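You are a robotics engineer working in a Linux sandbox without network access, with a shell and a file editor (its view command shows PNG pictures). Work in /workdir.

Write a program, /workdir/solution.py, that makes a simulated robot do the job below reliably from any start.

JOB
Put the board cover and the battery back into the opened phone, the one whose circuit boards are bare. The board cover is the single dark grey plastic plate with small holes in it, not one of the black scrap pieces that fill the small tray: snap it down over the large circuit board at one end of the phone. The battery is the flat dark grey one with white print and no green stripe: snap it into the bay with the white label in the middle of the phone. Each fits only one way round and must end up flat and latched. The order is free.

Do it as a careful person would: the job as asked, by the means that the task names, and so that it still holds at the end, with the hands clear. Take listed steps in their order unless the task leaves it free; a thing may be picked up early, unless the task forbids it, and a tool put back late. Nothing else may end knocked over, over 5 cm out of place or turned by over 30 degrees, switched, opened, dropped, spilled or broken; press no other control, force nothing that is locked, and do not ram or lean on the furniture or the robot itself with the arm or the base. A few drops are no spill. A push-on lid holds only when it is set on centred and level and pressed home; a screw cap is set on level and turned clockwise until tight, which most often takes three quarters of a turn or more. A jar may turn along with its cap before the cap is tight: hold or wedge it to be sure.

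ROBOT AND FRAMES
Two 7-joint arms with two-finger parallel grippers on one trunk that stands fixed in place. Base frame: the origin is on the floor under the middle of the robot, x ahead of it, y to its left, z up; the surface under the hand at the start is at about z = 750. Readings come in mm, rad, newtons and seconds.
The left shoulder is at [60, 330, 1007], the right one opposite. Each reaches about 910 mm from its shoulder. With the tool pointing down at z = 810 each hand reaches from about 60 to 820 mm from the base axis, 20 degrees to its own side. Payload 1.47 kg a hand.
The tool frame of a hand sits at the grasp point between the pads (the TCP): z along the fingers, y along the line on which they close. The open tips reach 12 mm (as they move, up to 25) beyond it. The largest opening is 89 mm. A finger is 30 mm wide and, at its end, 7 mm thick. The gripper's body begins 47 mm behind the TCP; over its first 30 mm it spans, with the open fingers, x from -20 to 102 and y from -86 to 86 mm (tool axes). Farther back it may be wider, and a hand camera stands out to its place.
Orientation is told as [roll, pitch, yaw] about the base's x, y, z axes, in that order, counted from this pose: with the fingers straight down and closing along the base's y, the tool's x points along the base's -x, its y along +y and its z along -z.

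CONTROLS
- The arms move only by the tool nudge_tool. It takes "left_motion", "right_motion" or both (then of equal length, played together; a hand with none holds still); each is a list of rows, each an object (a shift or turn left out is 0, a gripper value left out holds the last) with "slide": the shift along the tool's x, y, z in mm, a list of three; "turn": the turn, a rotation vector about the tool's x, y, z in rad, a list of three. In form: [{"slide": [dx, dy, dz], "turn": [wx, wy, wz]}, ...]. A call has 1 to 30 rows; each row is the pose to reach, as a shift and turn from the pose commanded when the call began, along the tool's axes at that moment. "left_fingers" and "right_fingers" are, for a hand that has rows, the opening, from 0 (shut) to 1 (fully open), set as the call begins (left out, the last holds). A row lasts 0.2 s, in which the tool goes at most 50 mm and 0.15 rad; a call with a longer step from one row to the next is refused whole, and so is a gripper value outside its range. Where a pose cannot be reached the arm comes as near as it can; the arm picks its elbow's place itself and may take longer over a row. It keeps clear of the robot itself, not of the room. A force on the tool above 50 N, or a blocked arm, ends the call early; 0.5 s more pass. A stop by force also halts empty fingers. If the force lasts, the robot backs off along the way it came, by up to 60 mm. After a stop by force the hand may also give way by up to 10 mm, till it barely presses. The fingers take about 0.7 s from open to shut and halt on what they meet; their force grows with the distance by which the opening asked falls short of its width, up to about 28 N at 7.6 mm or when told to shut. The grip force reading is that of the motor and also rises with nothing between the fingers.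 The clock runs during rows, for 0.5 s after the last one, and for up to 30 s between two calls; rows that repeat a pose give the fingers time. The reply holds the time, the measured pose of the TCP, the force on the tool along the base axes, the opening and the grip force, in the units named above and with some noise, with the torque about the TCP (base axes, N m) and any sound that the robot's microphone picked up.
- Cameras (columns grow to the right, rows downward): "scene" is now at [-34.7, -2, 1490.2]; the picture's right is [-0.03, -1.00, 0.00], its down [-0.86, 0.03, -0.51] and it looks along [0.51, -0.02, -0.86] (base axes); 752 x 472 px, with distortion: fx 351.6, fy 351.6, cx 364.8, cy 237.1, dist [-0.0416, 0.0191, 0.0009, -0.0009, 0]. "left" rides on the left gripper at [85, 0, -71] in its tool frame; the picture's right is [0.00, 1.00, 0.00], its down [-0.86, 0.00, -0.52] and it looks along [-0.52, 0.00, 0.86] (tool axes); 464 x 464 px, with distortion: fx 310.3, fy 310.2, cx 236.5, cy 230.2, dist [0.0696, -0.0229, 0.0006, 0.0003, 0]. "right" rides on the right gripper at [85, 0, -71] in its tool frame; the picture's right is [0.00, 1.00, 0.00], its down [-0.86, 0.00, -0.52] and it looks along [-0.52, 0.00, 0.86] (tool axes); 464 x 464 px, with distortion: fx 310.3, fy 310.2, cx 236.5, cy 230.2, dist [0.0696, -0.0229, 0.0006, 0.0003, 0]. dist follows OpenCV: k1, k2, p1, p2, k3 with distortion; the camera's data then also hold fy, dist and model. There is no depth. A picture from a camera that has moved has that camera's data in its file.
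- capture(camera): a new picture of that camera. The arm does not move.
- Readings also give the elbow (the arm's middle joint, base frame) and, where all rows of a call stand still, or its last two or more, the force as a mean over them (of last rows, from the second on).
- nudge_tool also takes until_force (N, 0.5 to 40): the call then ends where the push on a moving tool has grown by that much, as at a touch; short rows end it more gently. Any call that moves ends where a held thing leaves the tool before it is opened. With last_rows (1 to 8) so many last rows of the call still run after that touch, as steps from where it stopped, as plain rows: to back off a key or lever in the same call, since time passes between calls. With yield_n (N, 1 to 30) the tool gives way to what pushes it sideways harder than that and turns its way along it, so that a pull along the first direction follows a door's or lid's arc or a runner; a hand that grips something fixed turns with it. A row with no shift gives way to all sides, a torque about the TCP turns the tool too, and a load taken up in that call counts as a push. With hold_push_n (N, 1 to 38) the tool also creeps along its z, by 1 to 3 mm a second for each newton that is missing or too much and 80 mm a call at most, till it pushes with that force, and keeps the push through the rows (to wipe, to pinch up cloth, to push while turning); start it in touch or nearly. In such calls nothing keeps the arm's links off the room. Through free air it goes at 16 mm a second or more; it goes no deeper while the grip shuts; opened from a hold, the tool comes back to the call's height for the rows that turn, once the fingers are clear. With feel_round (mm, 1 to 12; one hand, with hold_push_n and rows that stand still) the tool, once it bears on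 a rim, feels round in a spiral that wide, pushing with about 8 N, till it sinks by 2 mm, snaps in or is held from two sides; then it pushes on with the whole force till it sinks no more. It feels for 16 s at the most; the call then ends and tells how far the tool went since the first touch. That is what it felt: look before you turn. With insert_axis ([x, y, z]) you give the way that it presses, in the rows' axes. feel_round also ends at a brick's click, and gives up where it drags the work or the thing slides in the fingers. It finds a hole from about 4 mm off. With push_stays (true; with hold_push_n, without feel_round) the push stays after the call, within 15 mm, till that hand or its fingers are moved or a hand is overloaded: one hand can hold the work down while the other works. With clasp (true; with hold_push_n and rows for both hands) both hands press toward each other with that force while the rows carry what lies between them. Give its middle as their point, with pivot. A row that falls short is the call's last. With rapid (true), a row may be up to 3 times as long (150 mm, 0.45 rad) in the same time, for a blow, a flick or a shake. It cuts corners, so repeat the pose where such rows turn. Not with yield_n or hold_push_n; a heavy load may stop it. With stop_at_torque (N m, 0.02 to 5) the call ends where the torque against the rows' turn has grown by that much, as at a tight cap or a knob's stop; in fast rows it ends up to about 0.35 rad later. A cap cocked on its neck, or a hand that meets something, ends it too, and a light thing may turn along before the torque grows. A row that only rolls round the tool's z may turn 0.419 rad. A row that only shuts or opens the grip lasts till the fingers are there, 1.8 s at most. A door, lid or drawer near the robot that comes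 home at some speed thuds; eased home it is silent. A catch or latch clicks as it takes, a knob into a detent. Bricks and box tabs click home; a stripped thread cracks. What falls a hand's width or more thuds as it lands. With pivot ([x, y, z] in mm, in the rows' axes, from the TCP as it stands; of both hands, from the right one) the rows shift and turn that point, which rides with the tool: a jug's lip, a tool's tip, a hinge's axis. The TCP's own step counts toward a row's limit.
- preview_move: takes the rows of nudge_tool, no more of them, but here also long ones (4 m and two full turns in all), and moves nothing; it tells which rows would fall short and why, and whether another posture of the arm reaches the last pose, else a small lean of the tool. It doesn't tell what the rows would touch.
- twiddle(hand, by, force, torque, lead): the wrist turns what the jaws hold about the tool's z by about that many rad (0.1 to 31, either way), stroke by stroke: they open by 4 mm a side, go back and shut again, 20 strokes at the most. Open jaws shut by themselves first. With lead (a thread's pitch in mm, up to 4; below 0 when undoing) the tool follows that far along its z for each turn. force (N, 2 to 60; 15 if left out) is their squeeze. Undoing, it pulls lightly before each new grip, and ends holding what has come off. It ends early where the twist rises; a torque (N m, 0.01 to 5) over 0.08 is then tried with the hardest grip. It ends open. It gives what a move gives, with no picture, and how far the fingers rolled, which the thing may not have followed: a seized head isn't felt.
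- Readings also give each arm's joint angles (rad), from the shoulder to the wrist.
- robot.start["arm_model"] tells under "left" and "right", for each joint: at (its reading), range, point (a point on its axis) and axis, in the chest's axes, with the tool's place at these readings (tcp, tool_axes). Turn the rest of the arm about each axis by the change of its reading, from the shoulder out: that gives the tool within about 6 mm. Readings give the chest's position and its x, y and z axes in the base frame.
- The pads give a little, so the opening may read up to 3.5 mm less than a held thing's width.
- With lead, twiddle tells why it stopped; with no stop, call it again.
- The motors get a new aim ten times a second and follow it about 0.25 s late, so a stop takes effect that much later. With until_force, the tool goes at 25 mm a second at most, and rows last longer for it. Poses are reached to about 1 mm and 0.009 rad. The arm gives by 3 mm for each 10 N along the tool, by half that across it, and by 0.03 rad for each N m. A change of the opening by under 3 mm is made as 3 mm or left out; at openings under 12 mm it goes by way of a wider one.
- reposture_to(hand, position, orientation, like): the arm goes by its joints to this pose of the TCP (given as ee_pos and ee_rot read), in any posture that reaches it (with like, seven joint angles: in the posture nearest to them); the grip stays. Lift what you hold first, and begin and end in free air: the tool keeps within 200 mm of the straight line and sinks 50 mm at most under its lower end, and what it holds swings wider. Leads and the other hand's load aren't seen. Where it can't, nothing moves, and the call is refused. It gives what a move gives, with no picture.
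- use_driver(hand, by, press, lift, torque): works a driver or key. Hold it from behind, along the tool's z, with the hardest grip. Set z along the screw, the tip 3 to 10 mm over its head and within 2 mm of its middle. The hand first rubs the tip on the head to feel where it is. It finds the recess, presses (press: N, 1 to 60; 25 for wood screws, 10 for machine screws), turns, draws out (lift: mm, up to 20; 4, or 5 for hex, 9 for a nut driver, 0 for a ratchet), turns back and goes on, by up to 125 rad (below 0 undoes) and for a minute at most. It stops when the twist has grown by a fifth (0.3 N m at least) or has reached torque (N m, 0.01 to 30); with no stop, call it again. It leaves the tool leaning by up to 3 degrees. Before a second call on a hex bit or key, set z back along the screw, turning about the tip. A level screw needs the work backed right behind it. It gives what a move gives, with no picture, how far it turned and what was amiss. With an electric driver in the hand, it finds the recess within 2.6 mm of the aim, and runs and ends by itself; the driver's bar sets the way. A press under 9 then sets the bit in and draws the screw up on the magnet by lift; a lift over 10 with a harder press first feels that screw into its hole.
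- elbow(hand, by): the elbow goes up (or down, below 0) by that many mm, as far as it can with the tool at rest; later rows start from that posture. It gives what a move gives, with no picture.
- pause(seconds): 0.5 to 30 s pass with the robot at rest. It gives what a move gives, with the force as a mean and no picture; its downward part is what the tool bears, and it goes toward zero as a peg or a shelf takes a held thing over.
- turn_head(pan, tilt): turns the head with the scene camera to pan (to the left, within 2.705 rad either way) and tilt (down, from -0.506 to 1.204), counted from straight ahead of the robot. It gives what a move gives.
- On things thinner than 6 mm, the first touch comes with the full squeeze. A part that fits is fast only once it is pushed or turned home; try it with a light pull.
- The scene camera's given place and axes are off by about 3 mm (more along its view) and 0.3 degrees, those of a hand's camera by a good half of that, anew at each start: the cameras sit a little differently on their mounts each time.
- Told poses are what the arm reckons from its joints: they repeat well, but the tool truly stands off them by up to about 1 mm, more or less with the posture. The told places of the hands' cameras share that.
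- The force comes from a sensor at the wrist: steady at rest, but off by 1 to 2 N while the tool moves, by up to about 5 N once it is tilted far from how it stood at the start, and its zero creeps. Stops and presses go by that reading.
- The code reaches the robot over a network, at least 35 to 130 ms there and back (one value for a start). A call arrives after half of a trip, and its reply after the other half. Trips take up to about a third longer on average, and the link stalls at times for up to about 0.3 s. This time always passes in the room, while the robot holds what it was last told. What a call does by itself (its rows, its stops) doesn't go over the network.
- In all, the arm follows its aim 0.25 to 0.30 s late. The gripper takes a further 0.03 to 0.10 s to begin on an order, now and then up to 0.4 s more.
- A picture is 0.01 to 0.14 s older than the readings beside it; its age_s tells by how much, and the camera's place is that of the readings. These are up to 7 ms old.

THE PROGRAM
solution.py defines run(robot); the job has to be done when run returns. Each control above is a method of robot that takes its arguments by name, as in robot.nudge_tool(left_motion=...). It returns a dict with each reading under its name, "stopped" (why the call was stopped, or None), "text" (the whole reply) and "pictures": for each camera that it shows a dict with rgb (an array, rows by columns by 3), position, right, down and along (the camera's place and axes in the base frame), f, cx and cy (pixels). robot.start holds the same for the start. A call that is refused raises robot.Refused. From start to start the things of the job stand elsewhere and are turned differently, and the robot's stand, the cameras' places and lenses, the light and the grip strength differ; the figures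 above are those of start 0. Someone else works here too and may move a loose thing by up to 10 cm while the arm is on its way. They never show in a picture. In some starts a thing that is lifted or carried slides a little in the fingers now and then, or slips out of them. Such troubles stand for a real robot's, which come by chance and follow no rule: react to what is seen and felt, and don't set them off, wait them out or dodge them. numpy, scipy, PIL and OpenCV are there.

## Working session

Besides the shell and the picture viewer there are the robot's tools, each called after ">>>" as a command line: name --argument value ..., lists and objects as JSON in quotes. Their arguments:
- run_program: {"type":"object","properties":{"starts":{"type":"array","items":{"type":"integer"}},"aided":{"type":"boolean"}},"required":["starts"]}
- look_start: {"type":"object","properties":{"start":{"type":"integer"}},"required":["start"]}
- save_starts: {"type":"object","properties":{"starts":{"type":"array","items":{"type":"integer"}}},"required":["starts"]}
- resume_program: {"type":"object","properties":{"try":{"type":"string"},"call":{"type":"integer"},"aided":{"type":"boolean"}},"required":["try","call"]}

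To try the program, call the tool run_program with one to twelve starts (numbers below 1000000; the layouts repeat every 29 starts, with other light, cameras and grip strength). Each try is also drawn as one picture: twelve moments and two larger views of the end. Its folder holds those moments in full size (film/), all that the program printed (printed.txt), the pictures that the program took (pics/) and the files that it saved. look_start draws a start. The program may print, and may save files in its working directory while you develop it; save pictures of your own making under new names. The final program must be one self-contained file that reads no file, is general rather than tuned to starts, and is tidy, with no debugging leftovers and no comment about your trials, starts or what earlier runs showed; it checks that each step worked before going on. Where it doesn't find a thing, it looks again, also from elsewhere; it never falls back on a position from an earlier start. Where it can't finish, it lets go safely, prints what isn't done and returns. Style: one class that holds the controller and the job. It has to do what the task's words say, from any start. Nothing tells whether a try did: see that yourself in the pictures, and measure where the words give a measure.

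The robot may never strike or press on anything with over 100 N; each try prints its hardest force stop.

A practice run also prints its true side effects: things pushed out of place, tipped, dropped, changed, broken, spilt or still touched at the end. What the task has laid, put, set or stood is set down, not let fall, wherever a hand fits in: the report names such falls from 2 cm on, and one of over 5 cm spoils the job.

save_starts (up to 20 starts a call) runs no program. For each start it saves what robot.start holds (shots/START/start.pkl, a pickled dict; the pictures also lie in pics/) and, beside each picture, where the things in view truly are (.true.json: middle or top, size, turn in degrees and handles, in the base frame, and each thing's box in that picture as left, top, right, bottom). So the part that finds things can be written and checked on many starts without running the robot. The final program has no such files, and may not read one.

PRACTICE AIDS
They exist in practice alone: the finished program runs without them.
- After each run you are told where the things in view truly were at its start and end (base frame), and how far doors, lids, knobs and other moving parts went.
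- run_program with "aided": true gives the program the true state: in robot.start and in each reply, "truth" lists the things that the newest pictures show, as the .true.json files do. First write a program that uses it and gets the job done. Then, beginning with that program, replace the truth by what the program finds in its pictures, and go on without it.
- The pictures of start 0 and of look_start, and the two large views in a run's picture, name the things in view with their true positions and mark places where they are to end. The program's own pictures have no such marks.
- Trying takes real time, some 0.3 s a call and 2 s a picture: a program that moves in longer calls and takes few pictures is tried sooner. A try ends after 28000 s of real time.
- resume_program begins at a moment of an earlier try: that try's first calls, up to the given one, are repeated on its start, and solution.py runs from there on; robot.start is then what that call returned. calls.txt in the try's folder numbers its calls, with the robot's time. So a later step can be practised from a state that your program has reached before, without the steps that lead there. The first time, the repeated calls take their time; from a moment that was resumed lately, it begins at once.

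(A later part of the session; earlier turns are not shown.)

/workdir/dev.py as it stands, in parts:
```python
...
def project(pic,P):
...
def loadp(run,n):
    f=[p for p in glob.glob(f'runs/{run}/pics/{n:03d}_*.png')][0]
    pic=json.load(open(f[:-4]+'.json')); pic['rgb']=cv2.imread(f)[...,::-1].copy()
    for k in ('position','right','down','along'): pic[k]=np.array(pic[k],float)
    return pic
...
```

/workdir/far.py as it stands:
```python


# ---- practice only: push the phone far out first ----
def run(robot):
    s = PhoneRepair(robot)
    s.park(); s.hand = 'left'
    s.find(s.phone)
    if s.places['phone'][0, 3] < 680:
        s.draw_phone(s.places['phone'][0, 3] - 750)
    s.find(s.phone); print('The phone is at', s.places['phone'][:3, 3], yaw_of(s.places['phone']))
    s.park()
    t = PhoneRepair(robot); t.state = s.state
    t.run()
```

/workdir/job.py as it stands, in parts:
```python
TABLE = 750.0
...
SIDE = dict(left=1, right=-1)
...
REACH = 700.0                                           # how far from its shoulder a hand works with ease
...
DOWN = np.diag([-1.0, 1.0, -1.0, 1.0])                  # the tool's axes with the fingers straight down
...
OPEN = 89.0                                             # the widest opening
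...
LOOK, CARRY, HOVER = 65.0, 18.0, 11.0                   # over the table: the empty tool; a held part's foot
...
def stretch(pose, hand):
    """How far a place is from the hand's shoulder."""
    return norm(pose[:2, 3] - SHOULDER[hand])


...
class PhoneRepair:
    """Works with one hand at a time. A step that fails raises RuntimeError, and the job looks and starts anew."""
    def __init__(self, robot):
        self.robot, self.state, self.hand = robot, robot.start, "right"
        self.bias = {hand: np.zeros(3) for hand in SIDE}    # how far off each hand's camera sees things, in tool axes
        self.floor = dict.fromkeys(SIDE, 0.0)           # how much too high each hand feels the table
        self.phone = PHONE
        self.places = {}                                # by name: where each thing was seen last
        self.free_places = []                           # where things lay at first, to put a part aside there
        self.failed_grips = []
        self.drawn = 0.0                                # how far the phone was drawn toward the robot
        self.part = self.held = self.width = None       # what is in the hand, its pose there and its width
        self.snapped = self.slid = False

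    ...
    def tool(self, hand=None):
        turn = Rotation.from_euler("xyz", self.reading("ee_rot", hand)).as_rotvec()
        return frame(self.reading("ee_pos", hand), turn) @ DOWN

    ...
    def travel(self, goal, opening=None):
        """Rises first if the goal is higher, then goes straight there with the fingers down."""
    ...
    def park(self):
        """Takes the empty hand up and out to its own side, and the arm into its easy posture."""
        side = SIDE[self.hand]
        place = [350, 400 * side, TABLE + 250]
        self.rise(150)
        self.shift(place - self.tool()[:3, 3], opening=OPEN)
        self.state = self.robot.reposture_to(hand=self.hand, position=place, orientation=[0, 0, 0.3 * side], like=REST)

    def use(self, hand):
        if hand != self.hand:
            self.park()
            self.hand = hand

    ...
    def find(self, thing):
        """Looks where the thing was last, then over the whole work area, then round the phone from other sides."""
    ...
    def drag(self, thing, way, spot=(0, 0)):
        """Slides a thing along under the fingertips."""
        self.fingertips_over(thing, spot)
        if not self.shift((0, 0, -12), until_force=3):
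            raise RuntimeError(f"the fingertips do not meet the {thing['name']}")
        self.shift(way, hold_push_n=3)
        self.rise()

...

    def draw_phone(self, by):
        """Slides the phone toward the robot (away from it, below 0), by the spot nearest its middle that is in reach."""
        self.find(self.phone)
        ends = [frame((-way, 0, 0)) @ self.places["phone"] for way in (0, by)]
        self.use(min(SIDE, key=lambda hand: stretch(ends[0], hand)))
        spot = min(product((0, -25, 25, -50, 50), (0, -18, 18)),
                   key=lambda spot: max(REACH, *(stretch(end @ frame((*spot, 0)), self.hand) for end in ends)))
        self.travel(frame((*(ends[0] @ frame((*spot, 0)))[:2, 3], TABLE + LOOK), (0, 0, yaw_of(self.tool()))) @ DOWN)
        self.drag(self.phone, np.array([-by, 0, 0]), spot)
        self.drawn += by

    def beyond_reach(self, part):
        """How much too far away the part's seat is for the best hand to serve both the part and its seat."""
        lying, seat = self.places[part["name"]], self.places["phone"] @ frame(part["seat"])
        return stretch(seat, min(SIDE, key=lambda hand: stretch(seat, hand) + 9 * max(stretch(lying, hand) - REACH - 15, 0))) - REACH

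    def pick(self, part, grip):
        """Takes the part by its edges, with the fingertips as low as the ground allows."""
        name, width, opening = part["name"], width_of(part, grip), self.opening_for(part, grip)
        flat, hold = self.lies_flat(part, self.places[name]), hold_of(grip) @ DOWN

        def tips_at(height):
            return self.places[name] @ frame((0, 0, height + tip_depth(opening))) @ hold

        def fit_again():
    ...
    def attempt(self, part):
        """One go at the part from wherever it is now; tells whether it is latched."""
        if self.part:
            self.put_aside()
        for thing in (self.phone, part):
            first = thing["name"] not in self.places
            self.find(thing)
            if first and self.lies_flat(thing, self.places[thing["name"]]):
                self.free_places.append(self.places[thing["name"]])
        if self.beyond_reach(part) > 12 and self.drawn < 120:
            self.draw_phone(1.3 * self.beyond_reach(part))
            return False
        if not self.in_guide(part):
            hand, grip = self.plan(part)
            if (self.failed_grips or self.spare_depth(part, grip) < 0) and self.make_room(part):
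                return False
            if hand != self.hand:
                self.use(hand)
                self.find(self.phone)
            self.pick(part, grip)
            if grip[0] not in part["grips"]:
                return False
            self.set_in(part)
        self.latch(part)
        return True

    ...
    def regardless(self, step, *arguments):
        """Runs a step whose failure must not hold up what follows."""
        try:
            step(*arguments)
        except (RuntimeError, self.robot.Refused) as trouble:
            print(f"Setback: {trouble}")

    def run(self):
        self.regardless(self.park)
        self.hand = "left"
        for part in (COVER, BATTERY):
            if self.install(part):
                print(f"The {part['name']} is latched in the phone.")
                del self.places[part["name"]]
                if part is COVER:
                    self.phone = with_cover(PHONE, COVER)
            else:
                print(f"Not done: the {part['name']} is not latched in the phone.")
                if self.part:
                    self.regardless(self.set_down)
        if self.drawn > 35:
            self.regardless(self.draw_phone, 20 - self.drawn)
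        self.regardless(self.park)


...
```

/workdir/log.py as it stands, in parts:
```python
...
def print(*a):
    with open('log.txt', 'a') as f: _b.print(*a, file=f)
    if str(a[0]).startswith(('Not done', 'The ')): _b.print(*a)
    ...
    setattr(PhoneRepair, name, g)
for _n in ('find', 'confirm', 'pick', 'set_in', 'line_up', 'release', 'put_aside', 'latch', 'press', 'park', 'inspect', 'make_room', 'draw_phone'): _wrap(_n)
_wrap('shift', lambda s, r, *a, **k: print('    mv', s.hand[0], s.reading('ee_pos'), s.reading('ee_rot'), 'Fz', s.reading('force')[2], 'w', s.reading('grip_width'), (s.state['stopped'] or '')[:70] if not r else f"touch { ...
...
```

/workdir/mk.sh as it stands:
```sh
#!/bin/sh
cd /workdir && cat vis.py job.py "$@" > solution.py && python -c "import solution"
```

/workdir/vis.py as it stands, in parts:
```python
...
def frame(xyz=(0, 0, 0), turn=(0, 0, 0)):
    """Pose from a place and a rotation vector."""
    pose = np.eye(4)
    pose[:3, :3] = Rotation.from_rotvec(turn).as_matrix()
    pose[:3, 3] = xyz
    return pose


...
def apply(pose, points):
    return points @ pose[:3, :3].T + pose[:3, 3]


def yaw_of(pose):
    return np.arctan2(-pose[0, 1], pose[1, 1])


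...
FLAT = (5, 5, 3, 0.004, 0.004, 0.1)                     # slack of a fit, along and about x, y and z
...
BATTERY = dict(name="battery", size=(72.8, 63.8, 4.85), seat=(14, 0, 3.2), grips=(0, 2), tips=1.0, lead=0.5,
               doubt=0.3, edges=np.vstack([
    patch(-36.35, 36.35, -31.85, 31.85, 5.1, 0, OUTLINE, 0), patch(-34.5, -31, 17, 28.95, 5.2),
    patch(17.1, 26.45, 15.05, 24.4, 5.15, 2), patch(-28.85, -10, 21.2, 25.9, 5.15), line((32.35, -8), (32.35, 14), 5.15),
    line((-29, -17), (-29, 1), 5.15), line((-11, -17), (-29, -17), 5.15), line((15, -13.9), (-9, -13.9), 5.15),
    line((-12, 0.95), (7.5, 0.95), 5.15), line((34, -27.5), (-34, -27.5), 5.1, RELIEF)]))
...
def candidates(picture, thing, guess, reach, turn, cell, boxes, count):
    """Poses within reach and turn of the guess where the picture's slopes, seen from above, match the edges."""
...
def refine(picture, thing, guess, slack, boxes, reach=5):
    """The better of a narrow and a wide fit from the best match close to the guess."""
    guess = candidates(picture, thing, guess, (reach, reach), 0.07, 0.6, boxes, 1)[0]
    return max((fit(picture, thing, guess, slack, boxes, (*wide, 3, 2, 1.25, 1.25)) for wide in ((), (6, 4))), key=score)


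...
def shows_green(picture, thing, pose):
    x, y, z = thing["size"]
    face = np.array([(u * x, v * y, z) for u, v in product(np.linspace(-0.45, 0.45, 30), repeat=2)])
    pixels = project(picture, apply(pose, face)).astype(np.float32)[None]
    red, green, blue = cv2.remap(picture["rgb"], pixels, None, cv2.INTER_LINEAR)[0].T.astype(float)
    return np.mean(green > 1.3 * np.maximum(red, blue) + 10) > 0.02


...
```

```bash
cd /workdir && grep -n -A28 "draw_phone" runs/025_start21/log.txt | cut -c1-170 | tail -110
```

```text
11:[15] draw_phone -162.15703672783854
12-[15] find phone
13-[15] confirm phone
14-    mv l [587.8, 10.6, 814.9] [0.0, 0.0, 0.0] Fz 0.3 w 88.7  
15-    picture [504.4, 10.1, 884.6]
16-      fit phone [588.1, 10.85, 750.08] [0.17, -0.13, -169.12] proof 0.76 o 0.97 m 0.97 True
17-    mv l [535.6, 19.6, 815.5] [0.0, 0.0, 0.0] Fz -0.1 w 88.7  
18-    mv l [535.7, 19.8, 815.3] [0.0, 0.0, 0.0] Fz 0.2 w 0.0  
19-    mv l [535.7, 18.6, 784.6] [0.0, 0.0, 0.0] Fz 0.2 w 0.0  
20-    mv l [535.8, 18.4, 786.3] [0.0, 0.0, 0.0] Fz 0.2 w 0.0  
21-    mv l [535.3, 19.4, 785.2] [0.0, 0.0, 0.0] Fz 0.4 w 0.0  
22-    mv l [535.8, 19.0, 780.0] [0.0, 0.0, 0.0] Fz 0.5 w 0.0 touch 3 
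23-    mv l [698.0, 19.7, 780.0] [0.0, 0.0, 0.0] Fz 3.2 w 0.0  
24-    mv l [698.3, 19.3, 813.6] [0.0, -0.002, 0.0] Fz 0.1 w 0.0  
25-[33] find phone
26-[33] confirm phone
27-    mv l [587.3, 11.6, 814.6] [-0.002, -0.002, 0.002] Fz 0.1 w 88.7  
28-    picture [503.5, 11.1, 884.1]
29-      fit phone [664.06, -2.39, 751.69] [-0.01, 0.07, -169.95] proof -0.12 o 0.26 m 0.11 False
30-    mv l [587.9, 10.5, 914.7] [-0.002, -0.002, 0.002] Fz -0.1 w 88.7  
31-    mv l [519.8, 0.3, 1020.1] [-0.002, -0.002, 0.002] Fz 0.0 w 88.7  
32-    picture [435.8, -0.3, 1089.8]
33-[40] confirm phone
34-    mv l [693.9, 32.6, 814.7] [-0.002, -0.002, 0.002] Fz 0.3 w 88.7  
35-    picture [610.1, 32.6, 884.0]
36-      fit phone [745.31, 11.02, 749.78] [0.15, -0.11, -170.08] proof 0.76 o 0.92 m 0.97 True
37-The phone is at [745.17517829  11.02192255 750.        ] -2.9683816531721208
38-[45] park
39-    mv l [694.1, 32.7, 900.2] [-0.002, -0.002, 0.002] Fz -0.1 w 88.7  
--
59:[71] draw_phone 122.8254261179506
60-[71] find phone
61-[71] confirm phone
62-    mv l [694.6, 33.6, 815.5] [0.002, 0.004, 0.002] Fz -0.3 w 88.7  
63-    picture [610.9, 33.0, 885.8]
64-      fit phone [745.0, 10.9, 750.15] [0.13, -0.12, -170.06] proof 0.76 o 0.91 m 0.98 True
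65-    mv l [692.2, 20.3, 815.3] [0.002, 0.004, 0.002] Fz -0.3 w 88.7  
66-    mv l [692.1, 20.4, 815.2] [0.002, 0.004, 0.002] Fz -0.2 w 0.0  
67-    mv l [691.8, 20.3, 784.8] [0.002, 0.004, 0.002] Fz -0.3 w 0.0  
68-    mv l [693.7, 19.5, 786.2] [0.002, 0.002, 0.002] Fz 0.0 w 0.0  
69-    mv l [692.4, 20.0, 784.8] [0.002, 0.004, 0.002] Fz -0.2 w 0.0  
70-    mv l [692.4, 19.9, 785.9] [0.002, 0.004, 0.002] Fz -0.1 w 0.0  
71-    mv l [692.8, 19.6, 780.0] [0.002, 0.004, 0.002] Fz 0.3 w 0.0 touch 3 
72-    mv l [569.7, 20.7, 779.8] [0.002, 0.002, 0.002] Fz 2.8 w 0.0  
73-    mv l [569.1, 20.1, 813.2] [0.002, 0.004, 0.002] Fz -0.1 w 0.0  
74-[91] find phone
75-[91] confirm phone
76-    mv l [694.7, 34.0, 816.6] [0.0, 0.0, 0.002] Fz -0.1 w 88.7  
77-    picture [611.1, 33.7, 886.3]
78-      fit phone [681.32, 22.0, 750.22] [0.01, -0.07, -169.96] proof -0.13 o 0.38 m 0.08 False
79-    mv l [695.1, 34.5, 916.8] [0.0, -0.002, 0.002] Fz 0.2 w 88.7  
80-    mv l [520.2, 0.5, 1019.4] [0.0, 0.0, 0.002] Fz 0.0 w 88.7  
81-    picture [436.5, -0.2, 1089.4]
82-[98] confirm phone
83-    mv l [622.9, 9.5, 814.9] [0.0, 0.0, 0.002] Fz -0.2 w 88.7  
84-    picture [539.2, 8.9, 885.0]
85-      fit phone [663.12, 45.03, 749.83] [0.12, -0.12, -169.68] proof 0.76 o 1.00 m 0.98 True
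86-[102] find board cover
87-[102] confirm board cover
--
262:[249] draw_phone -102.8254261179506
263-[249] find phone
264-[249] confirm phone
265-    mv l [650.3, 39.7, 815.3] [0.0, 0.003, -2.96] Fz -0.3 w 88.7  
266-    mv l [665.1, 41.9, 814.5] [0.0, 0.003, -2.96] Fz 0.0 w 88.7  
267-    picture [747.1, 55.5, 884.3]
268-      fit phone [664.75, 41.95, 749.98] [-0.06, 0.08, -169.79] proof 0.44 o 0.89 m 0.61 True
269-    mv l [612.2, 50.2, 814.8] [0.0, 0.003, -2.958] Fz -0.2 w 88.7  
270-    mv l [612.1, 50.5, 814.6] [0.0, 0.003, -2.96] Fz -0.1 w 0.0  
271-    mv l [611.9, 50.4, 786.1] [0.0, 0.003, -2.96] Fz -0.2 w 0.0  
272-    mv l [612.3, 50.1, 783.3] [0.0, 0.003, -2.96] Fz 0.1 w 0.0 touch 3 
273-    mv l [714.3, 50.3, 783.4] [0.0, 0.003, -2.96] Fz 3.7 w 0.0  
274-    mv l [715.3, 50.2, 813.9] [0.0, 0.005, -2.96] Fz -0.2 w 0.0  
275-[266] park
276-    mv l [712.6, 50.5, 899.2] [0.0, 0.005, -2.96] Fz -0.2 w 0.0  
277-    mv l [349.0, 398.9, 999.3] [0.002, 0.009, -2.96] Fz 0.2 w 88.7  
```

View /workdir/runs/025_start21/film.png

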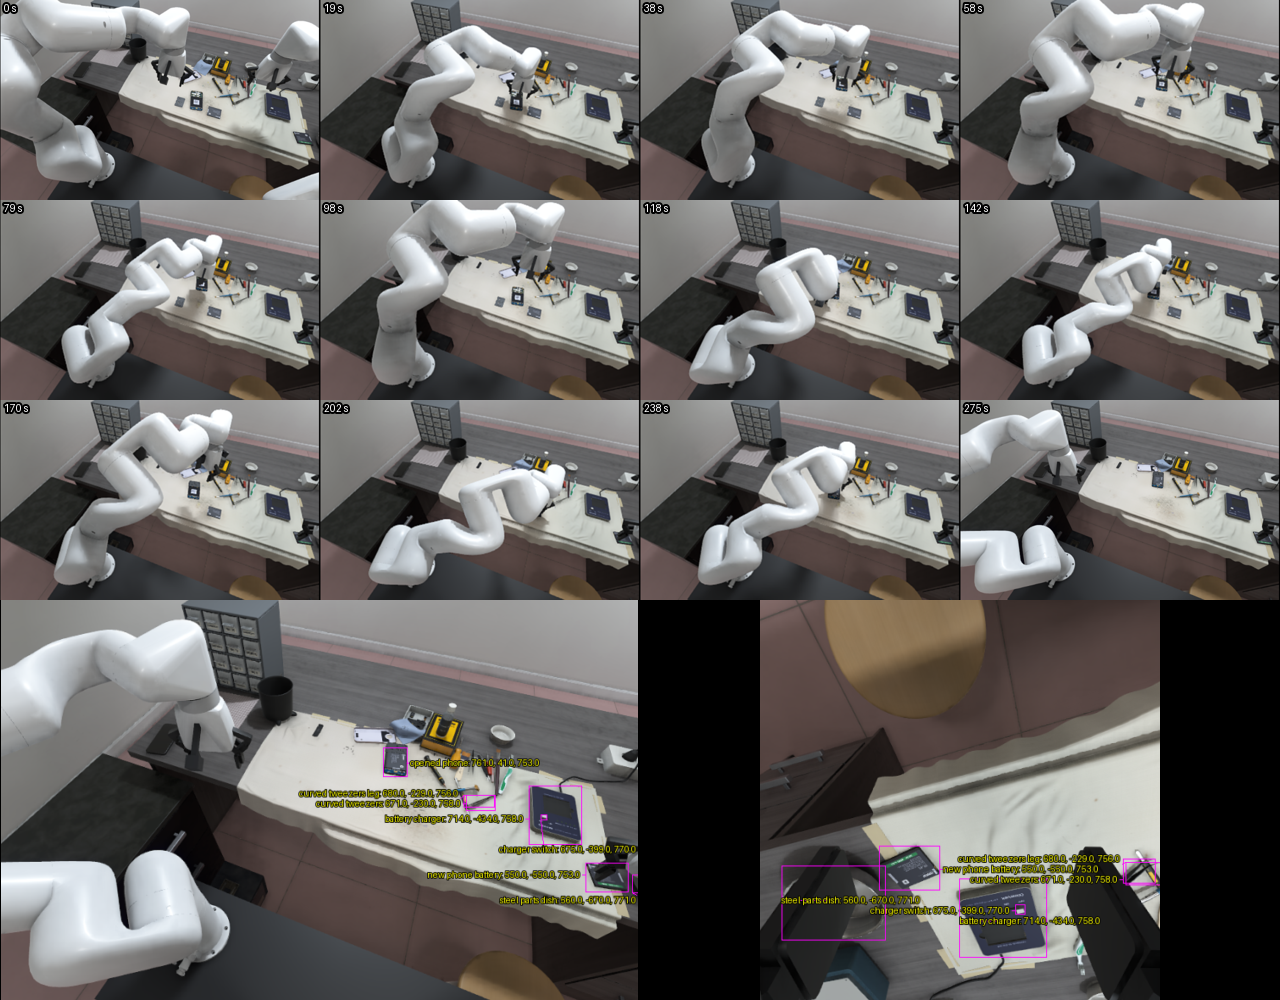

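```bash
cd /workdir && cp job.py job_v3.py && cp vis.py vis_v2.py && cat > /tmp/x.py <<'EOF'
s = open('job.py').read()
def rep(a, b):
    global s
    assert s.count(a) == 1, (s.count(a), a)
    s = s.replace(a, b)
rep('''        self.drawn = 0.0                                # how far the phone was drawn toward the robot
''', '''        self.drawn_from = 0.0                           # how far ahead the phone lay, if it had to be drawn nearer
''')
a = s.index('    def draw_phone(self, by):'); b = s.index('    def pick(self, part, grip):')
s = s[:a] + '''    def slide_phone(self, x):
        """Slides the phone till it lies x ahead of the robot, by the spot nearest its middle that is in reach."""
        self.find(self.phone)
        way = np.array([x - self.places["phone"][0, 3], 0, 0])
        if norm(way) < 14:
            return
        start, end = self.places["phone"], frame(way) @ self.places["phone"]
        self.use(min(SIDE, key=lambda hand: stretch(start, hand)))
        spot = min(product((0, -25, 25, -50, 50), (0, -18, 18)),
                   key=lambda spot: max(REACH, *(stretch(pose @ frame((*spot, 0)), self.hand) for pose in (start, end))))
        self.travel(frame((*(start @ frame((*spot, 0)))[:2, 3], TABLE + LOOK), (0, 0, yaw_of(self.tool()))) @ DOWN)
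        self.drag(self.phone, way, spot)

    def draw_into_reach(self, part):
        """Draws the phone nearer if no hand gets to both the part and its seat; tells whether there was call for it."""
        lying, seat = self.places[part["name"]], self.places["phone"] @ frame(part["seat"])
        hand = min(SIDE, key=lambda hand: stretch(seat, hand) + 9 * max(stretch(lying, hand) - REACH - 15, 0))
        beyond, x = stretch(seat, hand) - REACH, self.places["phone"][0, 3]
        if beyond < 12 or x < self.drawn_from - 120:
            return False
        self.drawn_from = max(self.drawn_from, x)
        self.slide_phone(x - 1.3 * beyond)
        return True

''' + s[b:]
rep('''        if self.beyond_reach(part) > 12 and self.drawn < 120:
            self.draw_phone(1.3 * self.beyond_reach(part))
            return False
''', '''        if self.draw_into_reach(part):
            return False
''')
rep('''        if self.drawn > 35:
            self.regardless(self.draw_phone, 20 - self.drawn)
''', '''        if self.drawn_from:
            self.regardless(self.slide_phone, self.drawn_from - 20)
''')
open('job.py', 'w').write(s)
EOF
python < /tmp/x.py
sed -i "s/'draw_phone'/'slide_phone'/" log.py
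sed -i "s/s.draw_phone(s.places\['phone'\]\[0, 3\] - 750)/s.slide_phone(735)/" far.py
cat > green.py <<'EOF'


# ---- practice only: look at the battery with the green stripe ----
def run(robot):
    s = PhoneRepair(robot)
    s.places['phone'] = frame((600, 0, TABLE))
    s.park()
    where = [t for t in robot.start['truth'] if 'new phone' in str(t)] if 'truth' in robot.start else []
    print('The truth', where)
    guess = frame((540, -550, TABLE))
    s.travel(frame((540, -500, TABLE + 150), (0, 0, -0.3)) @ DOWN, OPEN)
    for k in range(2):
        picture = s.picture()
        found = s.spot(picture, BATTERY, guess, (120, 120))[0]
        guess = found['pose']
        print('The fit', np.round(guess[:3, 3]), {k: round(float(v), 2) for k, v in found.items() if k in ('proof', 'marks', 'outline')}, 'green', shows_green(picture, BATTERY, guess))
        s.travel(frame((*guess[:2, 3], TABLE + 100), (0, 0, -0.3)) @ DOWN, OPEN)
EOF
./mk.sh log.py green.py; awk 'length > 120 {print FILENAME": "FNR": "length}' vis.py job.py
```

```text
vis.py: 54: 122
vis.py: 83: 123
vis.py: 84: 122
vis.py: 86: 123
vis.py: 119: 121
vis.py: 246: 136
vis.py: 252: 121
job.py: 129: 129
job.py: 180: 122
job.py: 187: 125
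job.py: 191: 129
job.py: 229: 121
job.py: 362: 121
```

>>> run_program --starts '[21,15]'

```text
start 21: the program ran to its end; ended at 14 s after 10 calls; force stops 0; side effects: none; picture: runs/026_start21/film.png
truly, at the start (base frame, mm): opened phone middle [587.0, 12.0, 753.0], turned -169.0 degrees; curved tweezers middle [671.0, -230.0, 758.0], turned 138.0 degrees; curved tweezers leg middle [680.0, -229.0, 756.0], turned to -0.0 degrees (shut 0.0, open 6.0); metal spudger middle [681.0, -180.0, 754.0], turned -158.0 degrees; blue double brush middle [688.0, -153.0, 759.0], turned -63.0 degrees; charger switch middle [675.0, -399.0, 770.0], slid to 0.0 (shut 0.0, open 14.0); old phone battery middle [540.0, -100.0, 753.0], turned 90.0 degrees; black board cover middle [540.0, 100.0, 752.0], turned 90.0 degrees; precision screwdriver middle [744.0, -93.0, 757.0], turned -144.0 degrees; battery charger middle [714.0, -434.0, 758.0], turned -90.0 degrees; green toothbrush middle [823.0, -304.0, 758.0], turned -13.0 degrees; flat wooden brush middle [811.0, -166.0, 754.0], turned -7.0 degrees; small speckled brush middle [836.0, -261.0, 753.0], turned 2.0 degrees; red screwdriver middle [856.0, -245.0, 757.0], turned 8.0 degrees; long maroon brush middle [830.0, -276.0, 755.0], turned 0.0 degrees; broad tweezers leg middle [837.0, -232.0, 756.0], turned to -0.0 degrees (shut 0.0, open 4.0)
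truly, at the end (base frame, mm): opened phone middle [587.0, 12.0, 753.0], turned -169.0 degrees; new phone battery middle [550.0, -550.0, 753.0], turned -78.0 degrees; steel parts dish middle [560.0, -670.0, 771.0], turned -90.0 degrees; charger switch middle [675.0, -399.0, 770.0], slid to 0.0 (shut 0.0, open 14.0); battery charger middle [714.0, -434.0, 758.0], turned -90.0 degrees; black board cover middle [540.0, 100.0, 752.0], turned 90.0 degrees; long volume key middle [627.0, 57.0, 754.0], slid to -0.0 (shut 0.0, open 1.0); curved tweezers middle [671.0, -230.0, 758.0], turned 138.0 degrees; curved tweezers leg middle [680.0, -229.0, 756.0], turned to -0.0 degrees (shut 0.0, open 6.0); screen warmer middle [780.0, -830.0, 778.0], turned -90.0 degrees; old phone battery middle [540.0, -100.0, 753.0], turned 90.0 degrees; green toothbrush middle [823.0, -304.0, 758.0], turned -13.0 degrees; charger cord middle [918.0, -581.0, 774.0]; metal spudger middle [681.0, -180.0, 754.0], turned -158.0 degrees; long maroon brush middle [830.0, -276.0, 755.0], turned 0.0 degrees; small speckled brush middle [836.0, -261.0, 753.0], turned 2.0 degrees
truly, parts that move: curved tweezers leg turns from 0 (shut) to 6 (open) degrees: -0 at the start, -0 to -0 on the way, -0 at the end; charger switch slides from 0 (shut) to 14 (open) mm: 0 at the start, 0 to 0 on the way, 0 at the end; broad tweezers leg turns from 0 (shut) to 4 (open) degrees: -0 at the start, -0 to -0 on the way, -0 at the end; long volume key slides from 0 (shut) to 1 (open) mm: -0 at the start, -0 to -0 on the way, -0 at the end
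The truth []
The fit [ 549. -551.  755.] {'outline': 0.61, 'marks': 0.78, 'proof': 0.68} green False
The fit [ 549. -551.  755.] {'outline': 0.65, 'marks': 0.77, 'proof': 0.67} green False

start 15: the program ran to its end; ended at 14 s after 10 calls; force stops 0; side effects: none; picture: runs/026_start15/film.png
truly, at the start (base frame, mm): opened phone middle [654.0, 41.0, 753.0], turned 10.0 degrees; curved tweezers middle [671.0, -230.0, 758.0], turned 138.0 degrees; curved tweezers leg middle [680.0, -229.0, 756.0], turned to -0.0 degrees (shut 0.0, open 6.0); metal spudger middle [681.0, -180.0, 754.0], turned -158.0 degrees; charger switch middle [675.0, -399.0, 770.0], slid to 0.0 (shut 0.0, open 14.0); blue double brush middle [688.0, -153.0, 759.0], turned -63.0 degrees; old phone battery middle [540.0, -100.0, 753.0], turned 90.0 degrees; battery charger middle [714.0, -434.0, 758.0], turned -90.0 degrees; black board cover middle [540.0, 100.0, 752.0], turned 90.0 degrees; green toothbrush middle [823.0, -304.0, 758.0], turned -13.0 degrees; small speckled brush middle [836.0, -261.0, 753.0], turned 2.0 degrees; long maroon brush middle [830.0, -276.0, 755.0], turned 0.0 degrees; precision screwdriver middle [744.0, -93.0, 757.0], turned -144.0 degrees; red screwdriver middle [856.0, -245.0, 757.0], turned 8.0 degrees; flat wooden brush middle [811.0, -166.0, 754.0], turned -7.0 degrees; broad tweezers leg middle [837.0, -232.0, 756.0], turned to -0.0 degrees (shut 0.0, open 4.0)
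truly, at the end (base frame, mm): opened phone middle [654.0, 41.0, 753.0], turned 10.0 degrees; new phone battery middle [550.0, -550.0, 753.0], turned -78.0 degrees; steel parts dish middle [560.0, -670.0, 771.0], turned -90.0 degrees; battery charger middle [714.0, -434.0, 758.0], turned -90.0 degrees; black board cover middle [540.0, 100.0, 752.0], turned 90.0 degrees; curved tweezers leg middle [680.0, -229.0, 756.0], turned to -0.0 degrees (shut 0.0, open 6.0); screen warmer middle [780.0, -830.0, 778.0], turned -90.0 degrees; green toothbrush middle [823.0, -304.0, 758.0], turned -13.0 degrees; charger cord middle [918.0, -581.0, 774.0]; metal spudger middle [681.0, -180.0, 754.0], turned -158.0 degrees; long maroon brush middle [830.0, -276.0, 755.0], turned 0.0 degrees; old phone battery middle [540.0, -100.0, 753.0], turned 90.0 degrees; small speckled brush middle [836.0, -261.0, 753.0], turned 2.0 degrees; blue double brush middle [688.0, -153.0, 759.0], turned -63.0 degrees; red screwdriver middle [856.0, -245.0, 757.0], turned 8.0 degrees; broad tweezers leg middle [837.0, -232.0, 756.0], turned to -0.0 degrees (shut 0.0, open 4.0)
truly, parts that move: curved tweezers leg turns from 0 (shut) to 6 (open) degrees: -0 at the start, -0 to -0 on the way, -0 at the end; charger switch slides from 0 (shut) to 14 (open) mm: 0 at the start, 0 to 0 on the way, 0 at the end; broad tweezers leg turns from 0 (shut) to 4 (open) degrees: -0 at the start, -0 to -0 on the way, -0 at the end
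The truth []
The fit [ 550. -552.  749.] {'outline': 0.89, 'marks': 0.79, 'proof': 0.71} green True
The fit [ 550. -553.  750.] {'outline': 0.87, 'marks': 0.98, 'proof': 0.7} green False
```

```bash
cd /workdir && ls runs/026_start21/pics runs/026_start15/pics && cat > /tmp/x.py <<'EOF'
import cv2, glob, numpy as np
ims = []
for s in (21, 15):
    fs = sorted(glob.glob(f'runs/026_start{s}/pics/*right.png'))[-2:]
    ims.append(np.hstack([cv2.resize(cv2.imread(f), None, fx=1.4, fy=1.4) for f in fs]))
cv2.imwrite('v/green.png', np.vstack(ims))
EOF
python < /tmp/x.py; cat dev.py | head -40
```

```text
runs/026_start15/pics:
000_left.json
000_left.png
000_right.json
000_right.png
000_scene.json
000_scene.png
006_right.json
006_right.png
009_right.json
009_right.png

runs/026_start21/pics:
000_left.json
000_left.png
000_right.json
000_right.png
000_scene.json
000_scene.png
006_right.json
006_right.png
009_right.json
009_right.png
import cv2, numpy as np, pickle, glob, os, json
def load(p):
    r=pickle.load(open(p,'rb'))
    return list(r['pictures'].values())[0]
def project(pic,P):
    P=np.asarray(P,float)
    d=P-np.array(pic['position'])
    x=d@np.array(pic['right']); y=d@np.array(pic['down']); z=d@np.array(pic['along'])
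    x=x/z;y=y/z
    k1,k2,p1,p2,k3=pic['dist']
    r2=x*x+y*y; g=1+k1*r2+k2*r2*r2+k3*r2**3
    u=x*g+2*p1*x*y+p2*(r2+2*x*x); v=y*g+p1*(r2+2*y*y)+2*p2*x*y
    return np.stack([pic['f']*u+pic['cx'],pic['fy']*v+pic['cy']],-1)
def ortho(pic,c,yaw,z,sx,sy,res,interp=cv2.INTER_CUBIC):
    xs=np.arange(-sx/2,sx/2+1e-6,res); ys=-np.arange(-sy/2,sy/2+1e-6,res)
    X,Y=np.meshgrid(xs,ys); co,si=np.cos(yaw),np.sin(yaw)
    P=np.stack([c[0]+co*X-si*Y,c[1]+si*X+co*Y,np.full_like(X,z)],-1)
    uv=project(pic,P).astype(np.float32)
    return cv2.remap(pic['rgb'],uv[...,0],uv[...,1],interp)
def save(n,im): cv2.imwrite(n,im[...,::-1] if im.ndim==3 else im)
def gam(im,g=0.6): return (255*(im/255.)**g).astype(np.uint8)
def grid(ims,n):
    ims=list(ims)
    while len(ims)%n: ims.append(ims[0]*0)
    return np.vstack([np.hstack(ims[i:i+n]) for i in range(0,len(ims),n)])
def loadp(run,n):
    f=[p for p in glob.glob(f'runs/{run}/pics/{n:03d}_*.png')][0]
    pic=json.load(open(f[:-4]+'.json')); pic['rgb']=cv2.imread(f)[...,::-1].copy()
    for k in ('position','right','down','along'): pic[k]=np.array(pic[k],float)
    return pic
def logged(run):
    """pictures of a run with the fits logged after each"""
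    import re
    nums=sorted(int(os.path.basename(p)[:3]) for p in glob.glob(f'runs/{run}/pics/*.png') if not os.path.basename(p).startswith('000'))
    out=[];step=''
    for l in open(f'runs/{run}/log.txt'):
        if l.startswith('['): step=l.strip()
        if l.startswith('    mv'): mv=l
        if l.startswith('    picture'):
            pic=loadp(run,nums[len(out)]); pic['position']=np.array(eval(l[l.index('['):])); pic['n']=nums[len(out)]; pic['fits']=[]; pic['step']=step; pic['mv']=mv; out.append(pic)
```

View /workdir/v/green.png

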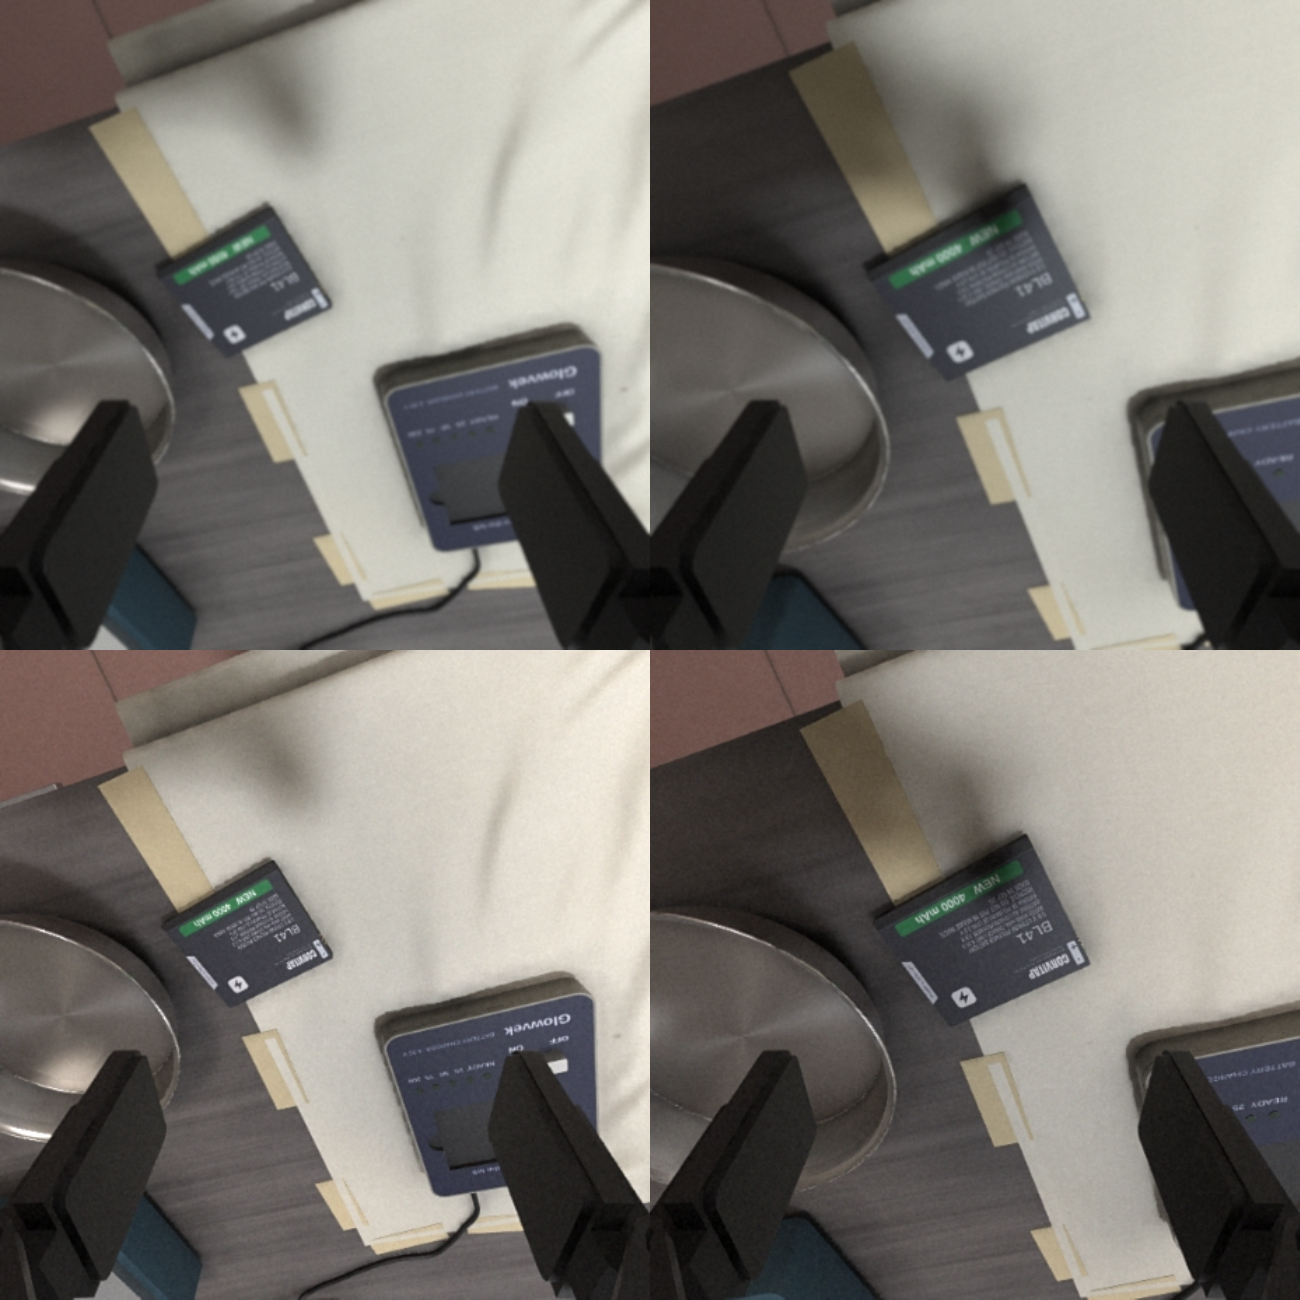

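```bash
cd /workdir && sed -n 40,60p dev.py; cat > /tmp/x.py <<'EOF'
from dev import *
import vis, re
from vis import *
def green(picture, pose, thing=BATTERY):
    x, y, z = thing["size"]
    face = np.array([(u * x, v * y, z) for u, v in product(np.linspace(-0.45, 0.45, 30), repeat=2)])
    pixels = vis.project(picture, apply(pose, face)).astype(np.float32)[None]
    red, g, blue = cv2.remap(picture["rgb"], pixels, None, cv2.INTER_LINEAR)[0].T + 10.0
    r = g / np.maximum(red, blue)
    return np.percentile(r, [50, 94, 96, 98])
for s in (21, 15):
    for n in (6, 9):
        pic = loadp(f'026_start{s}', n)
        gs = candidates(pic, BATTERY, frame((550, -550, 750)), (60, 60), np.pi, 2.0, [], 1)
        f = refine(pic, BATTERY, gs[0], FLAT, [])
        print(s, n, np.round(green(pic, f['pose']), 3))
allr = []
for d in sorted(glob.glob('runs/02[2345]*')):
    run = os.path.basename(d)
    nums = sorted(int(os.path.basename(p)[:3]) for p in glob.glob(f'{d}/pics/*.png') if not os.path.basename(p).startswith('000'))
    k = -1; rs = []
    for l in open(d + '/log.txt'):
        if l.startswith('    picture'):
            k += 1; pos = np.array(eval(l[l.index('['):]))
        m = re.match(r'\s+fit battery (\[.*?\]) (\[.*?\]) .* True', l)
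        if m:
            pic = loadp(run, nums[k]); pic['position'] = pos
            pose = frame(eval(m[1]), Rotation.from_euler('xyz', eval(m[2]), degrees=True).as_rotvec())
            rs.append(green(pic, pose))
    if rs: print(run, len(rs), np.round(np.max(rs, 0), 3))
EOF
python < /tmp/x.py
```

```text
            pic=loadp(run,nums[len(out)]); pic['position']=np.array(eval(l[l.index('['):])); pic['n']=nums[len(out)]; pic['fits']=[]; pic['step']=step; pic['mv']=mv; out.append(pic)
        m=re.match(r'\s+fit (.*?) (\[.*?\]) (\[.*?\]) (?:seen|proof) (\S+) o (\S+) m (\S+)',l)
        if m:
            from scipy.spatial.transform import Rotation as R
            T=np.eye(4);T[:3,3]=eval(m[2]);T[:3,:3]=R.from_euler('xyz',eval(m[3]),degrees=True).as_matrix()
            out[-1]['fits'].append((m[1],T,float(m[5]),float(m[6])))
    return out
21 6 [0.92  1.195 1.241 1.348]
21 9 [0.93  1.185 1.234 1.345]
15 6 [0.923 1.223 1.283 1.375]
15 9 [0.925 1.222 1.308 1.377]
023_start10 8 [0.991 1.    1.    1.015]
023_start13 8 [0.972 0.982 0.982 0.985]
023_start14 11 [0.958 0.968 0.969 0.972]
023_start15 7 [0.934 0.982 1.    1.   ]
023_start16 14 [0.964 0.976 0.978 0.981]
023_start17 9 [0.931 1.    1.    1.   ]
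023_start18 11 [0.952 0.985 1.    1.   ]
023_start19 8 [0.958 0.969 0.969 0.974]
023_start20 8 [0.982 1.017 1.02  1.024]
023_start21 11 [0.922 0.972 0.977 1.   ]
024_start15 8 [0.947 1.    1.    1.   ]
024_start22 10 [0.926 0.945 0.953 0.96 ]
024_start23 11 [0.937 0.957 0.96  0.968]
024_start24 8 [1.    1.025 1.031 1.043]
024_start25 8 [0.913 0.96  0.964 0.969]
024_start26 87 [0.957 0.977 0.98  0.983]
024_start27 11 [0.966 1.    1.    1.   ]
024_start28 8 [0.982 1.    1.    1.   ]
025_start10 8 [1.    1.009 1.009 1.01 ]
025_start21 10 [0.932 0.971 0.975 0.982]
025_start26 15 [0.957 0.977 0.982 1.   ]
```

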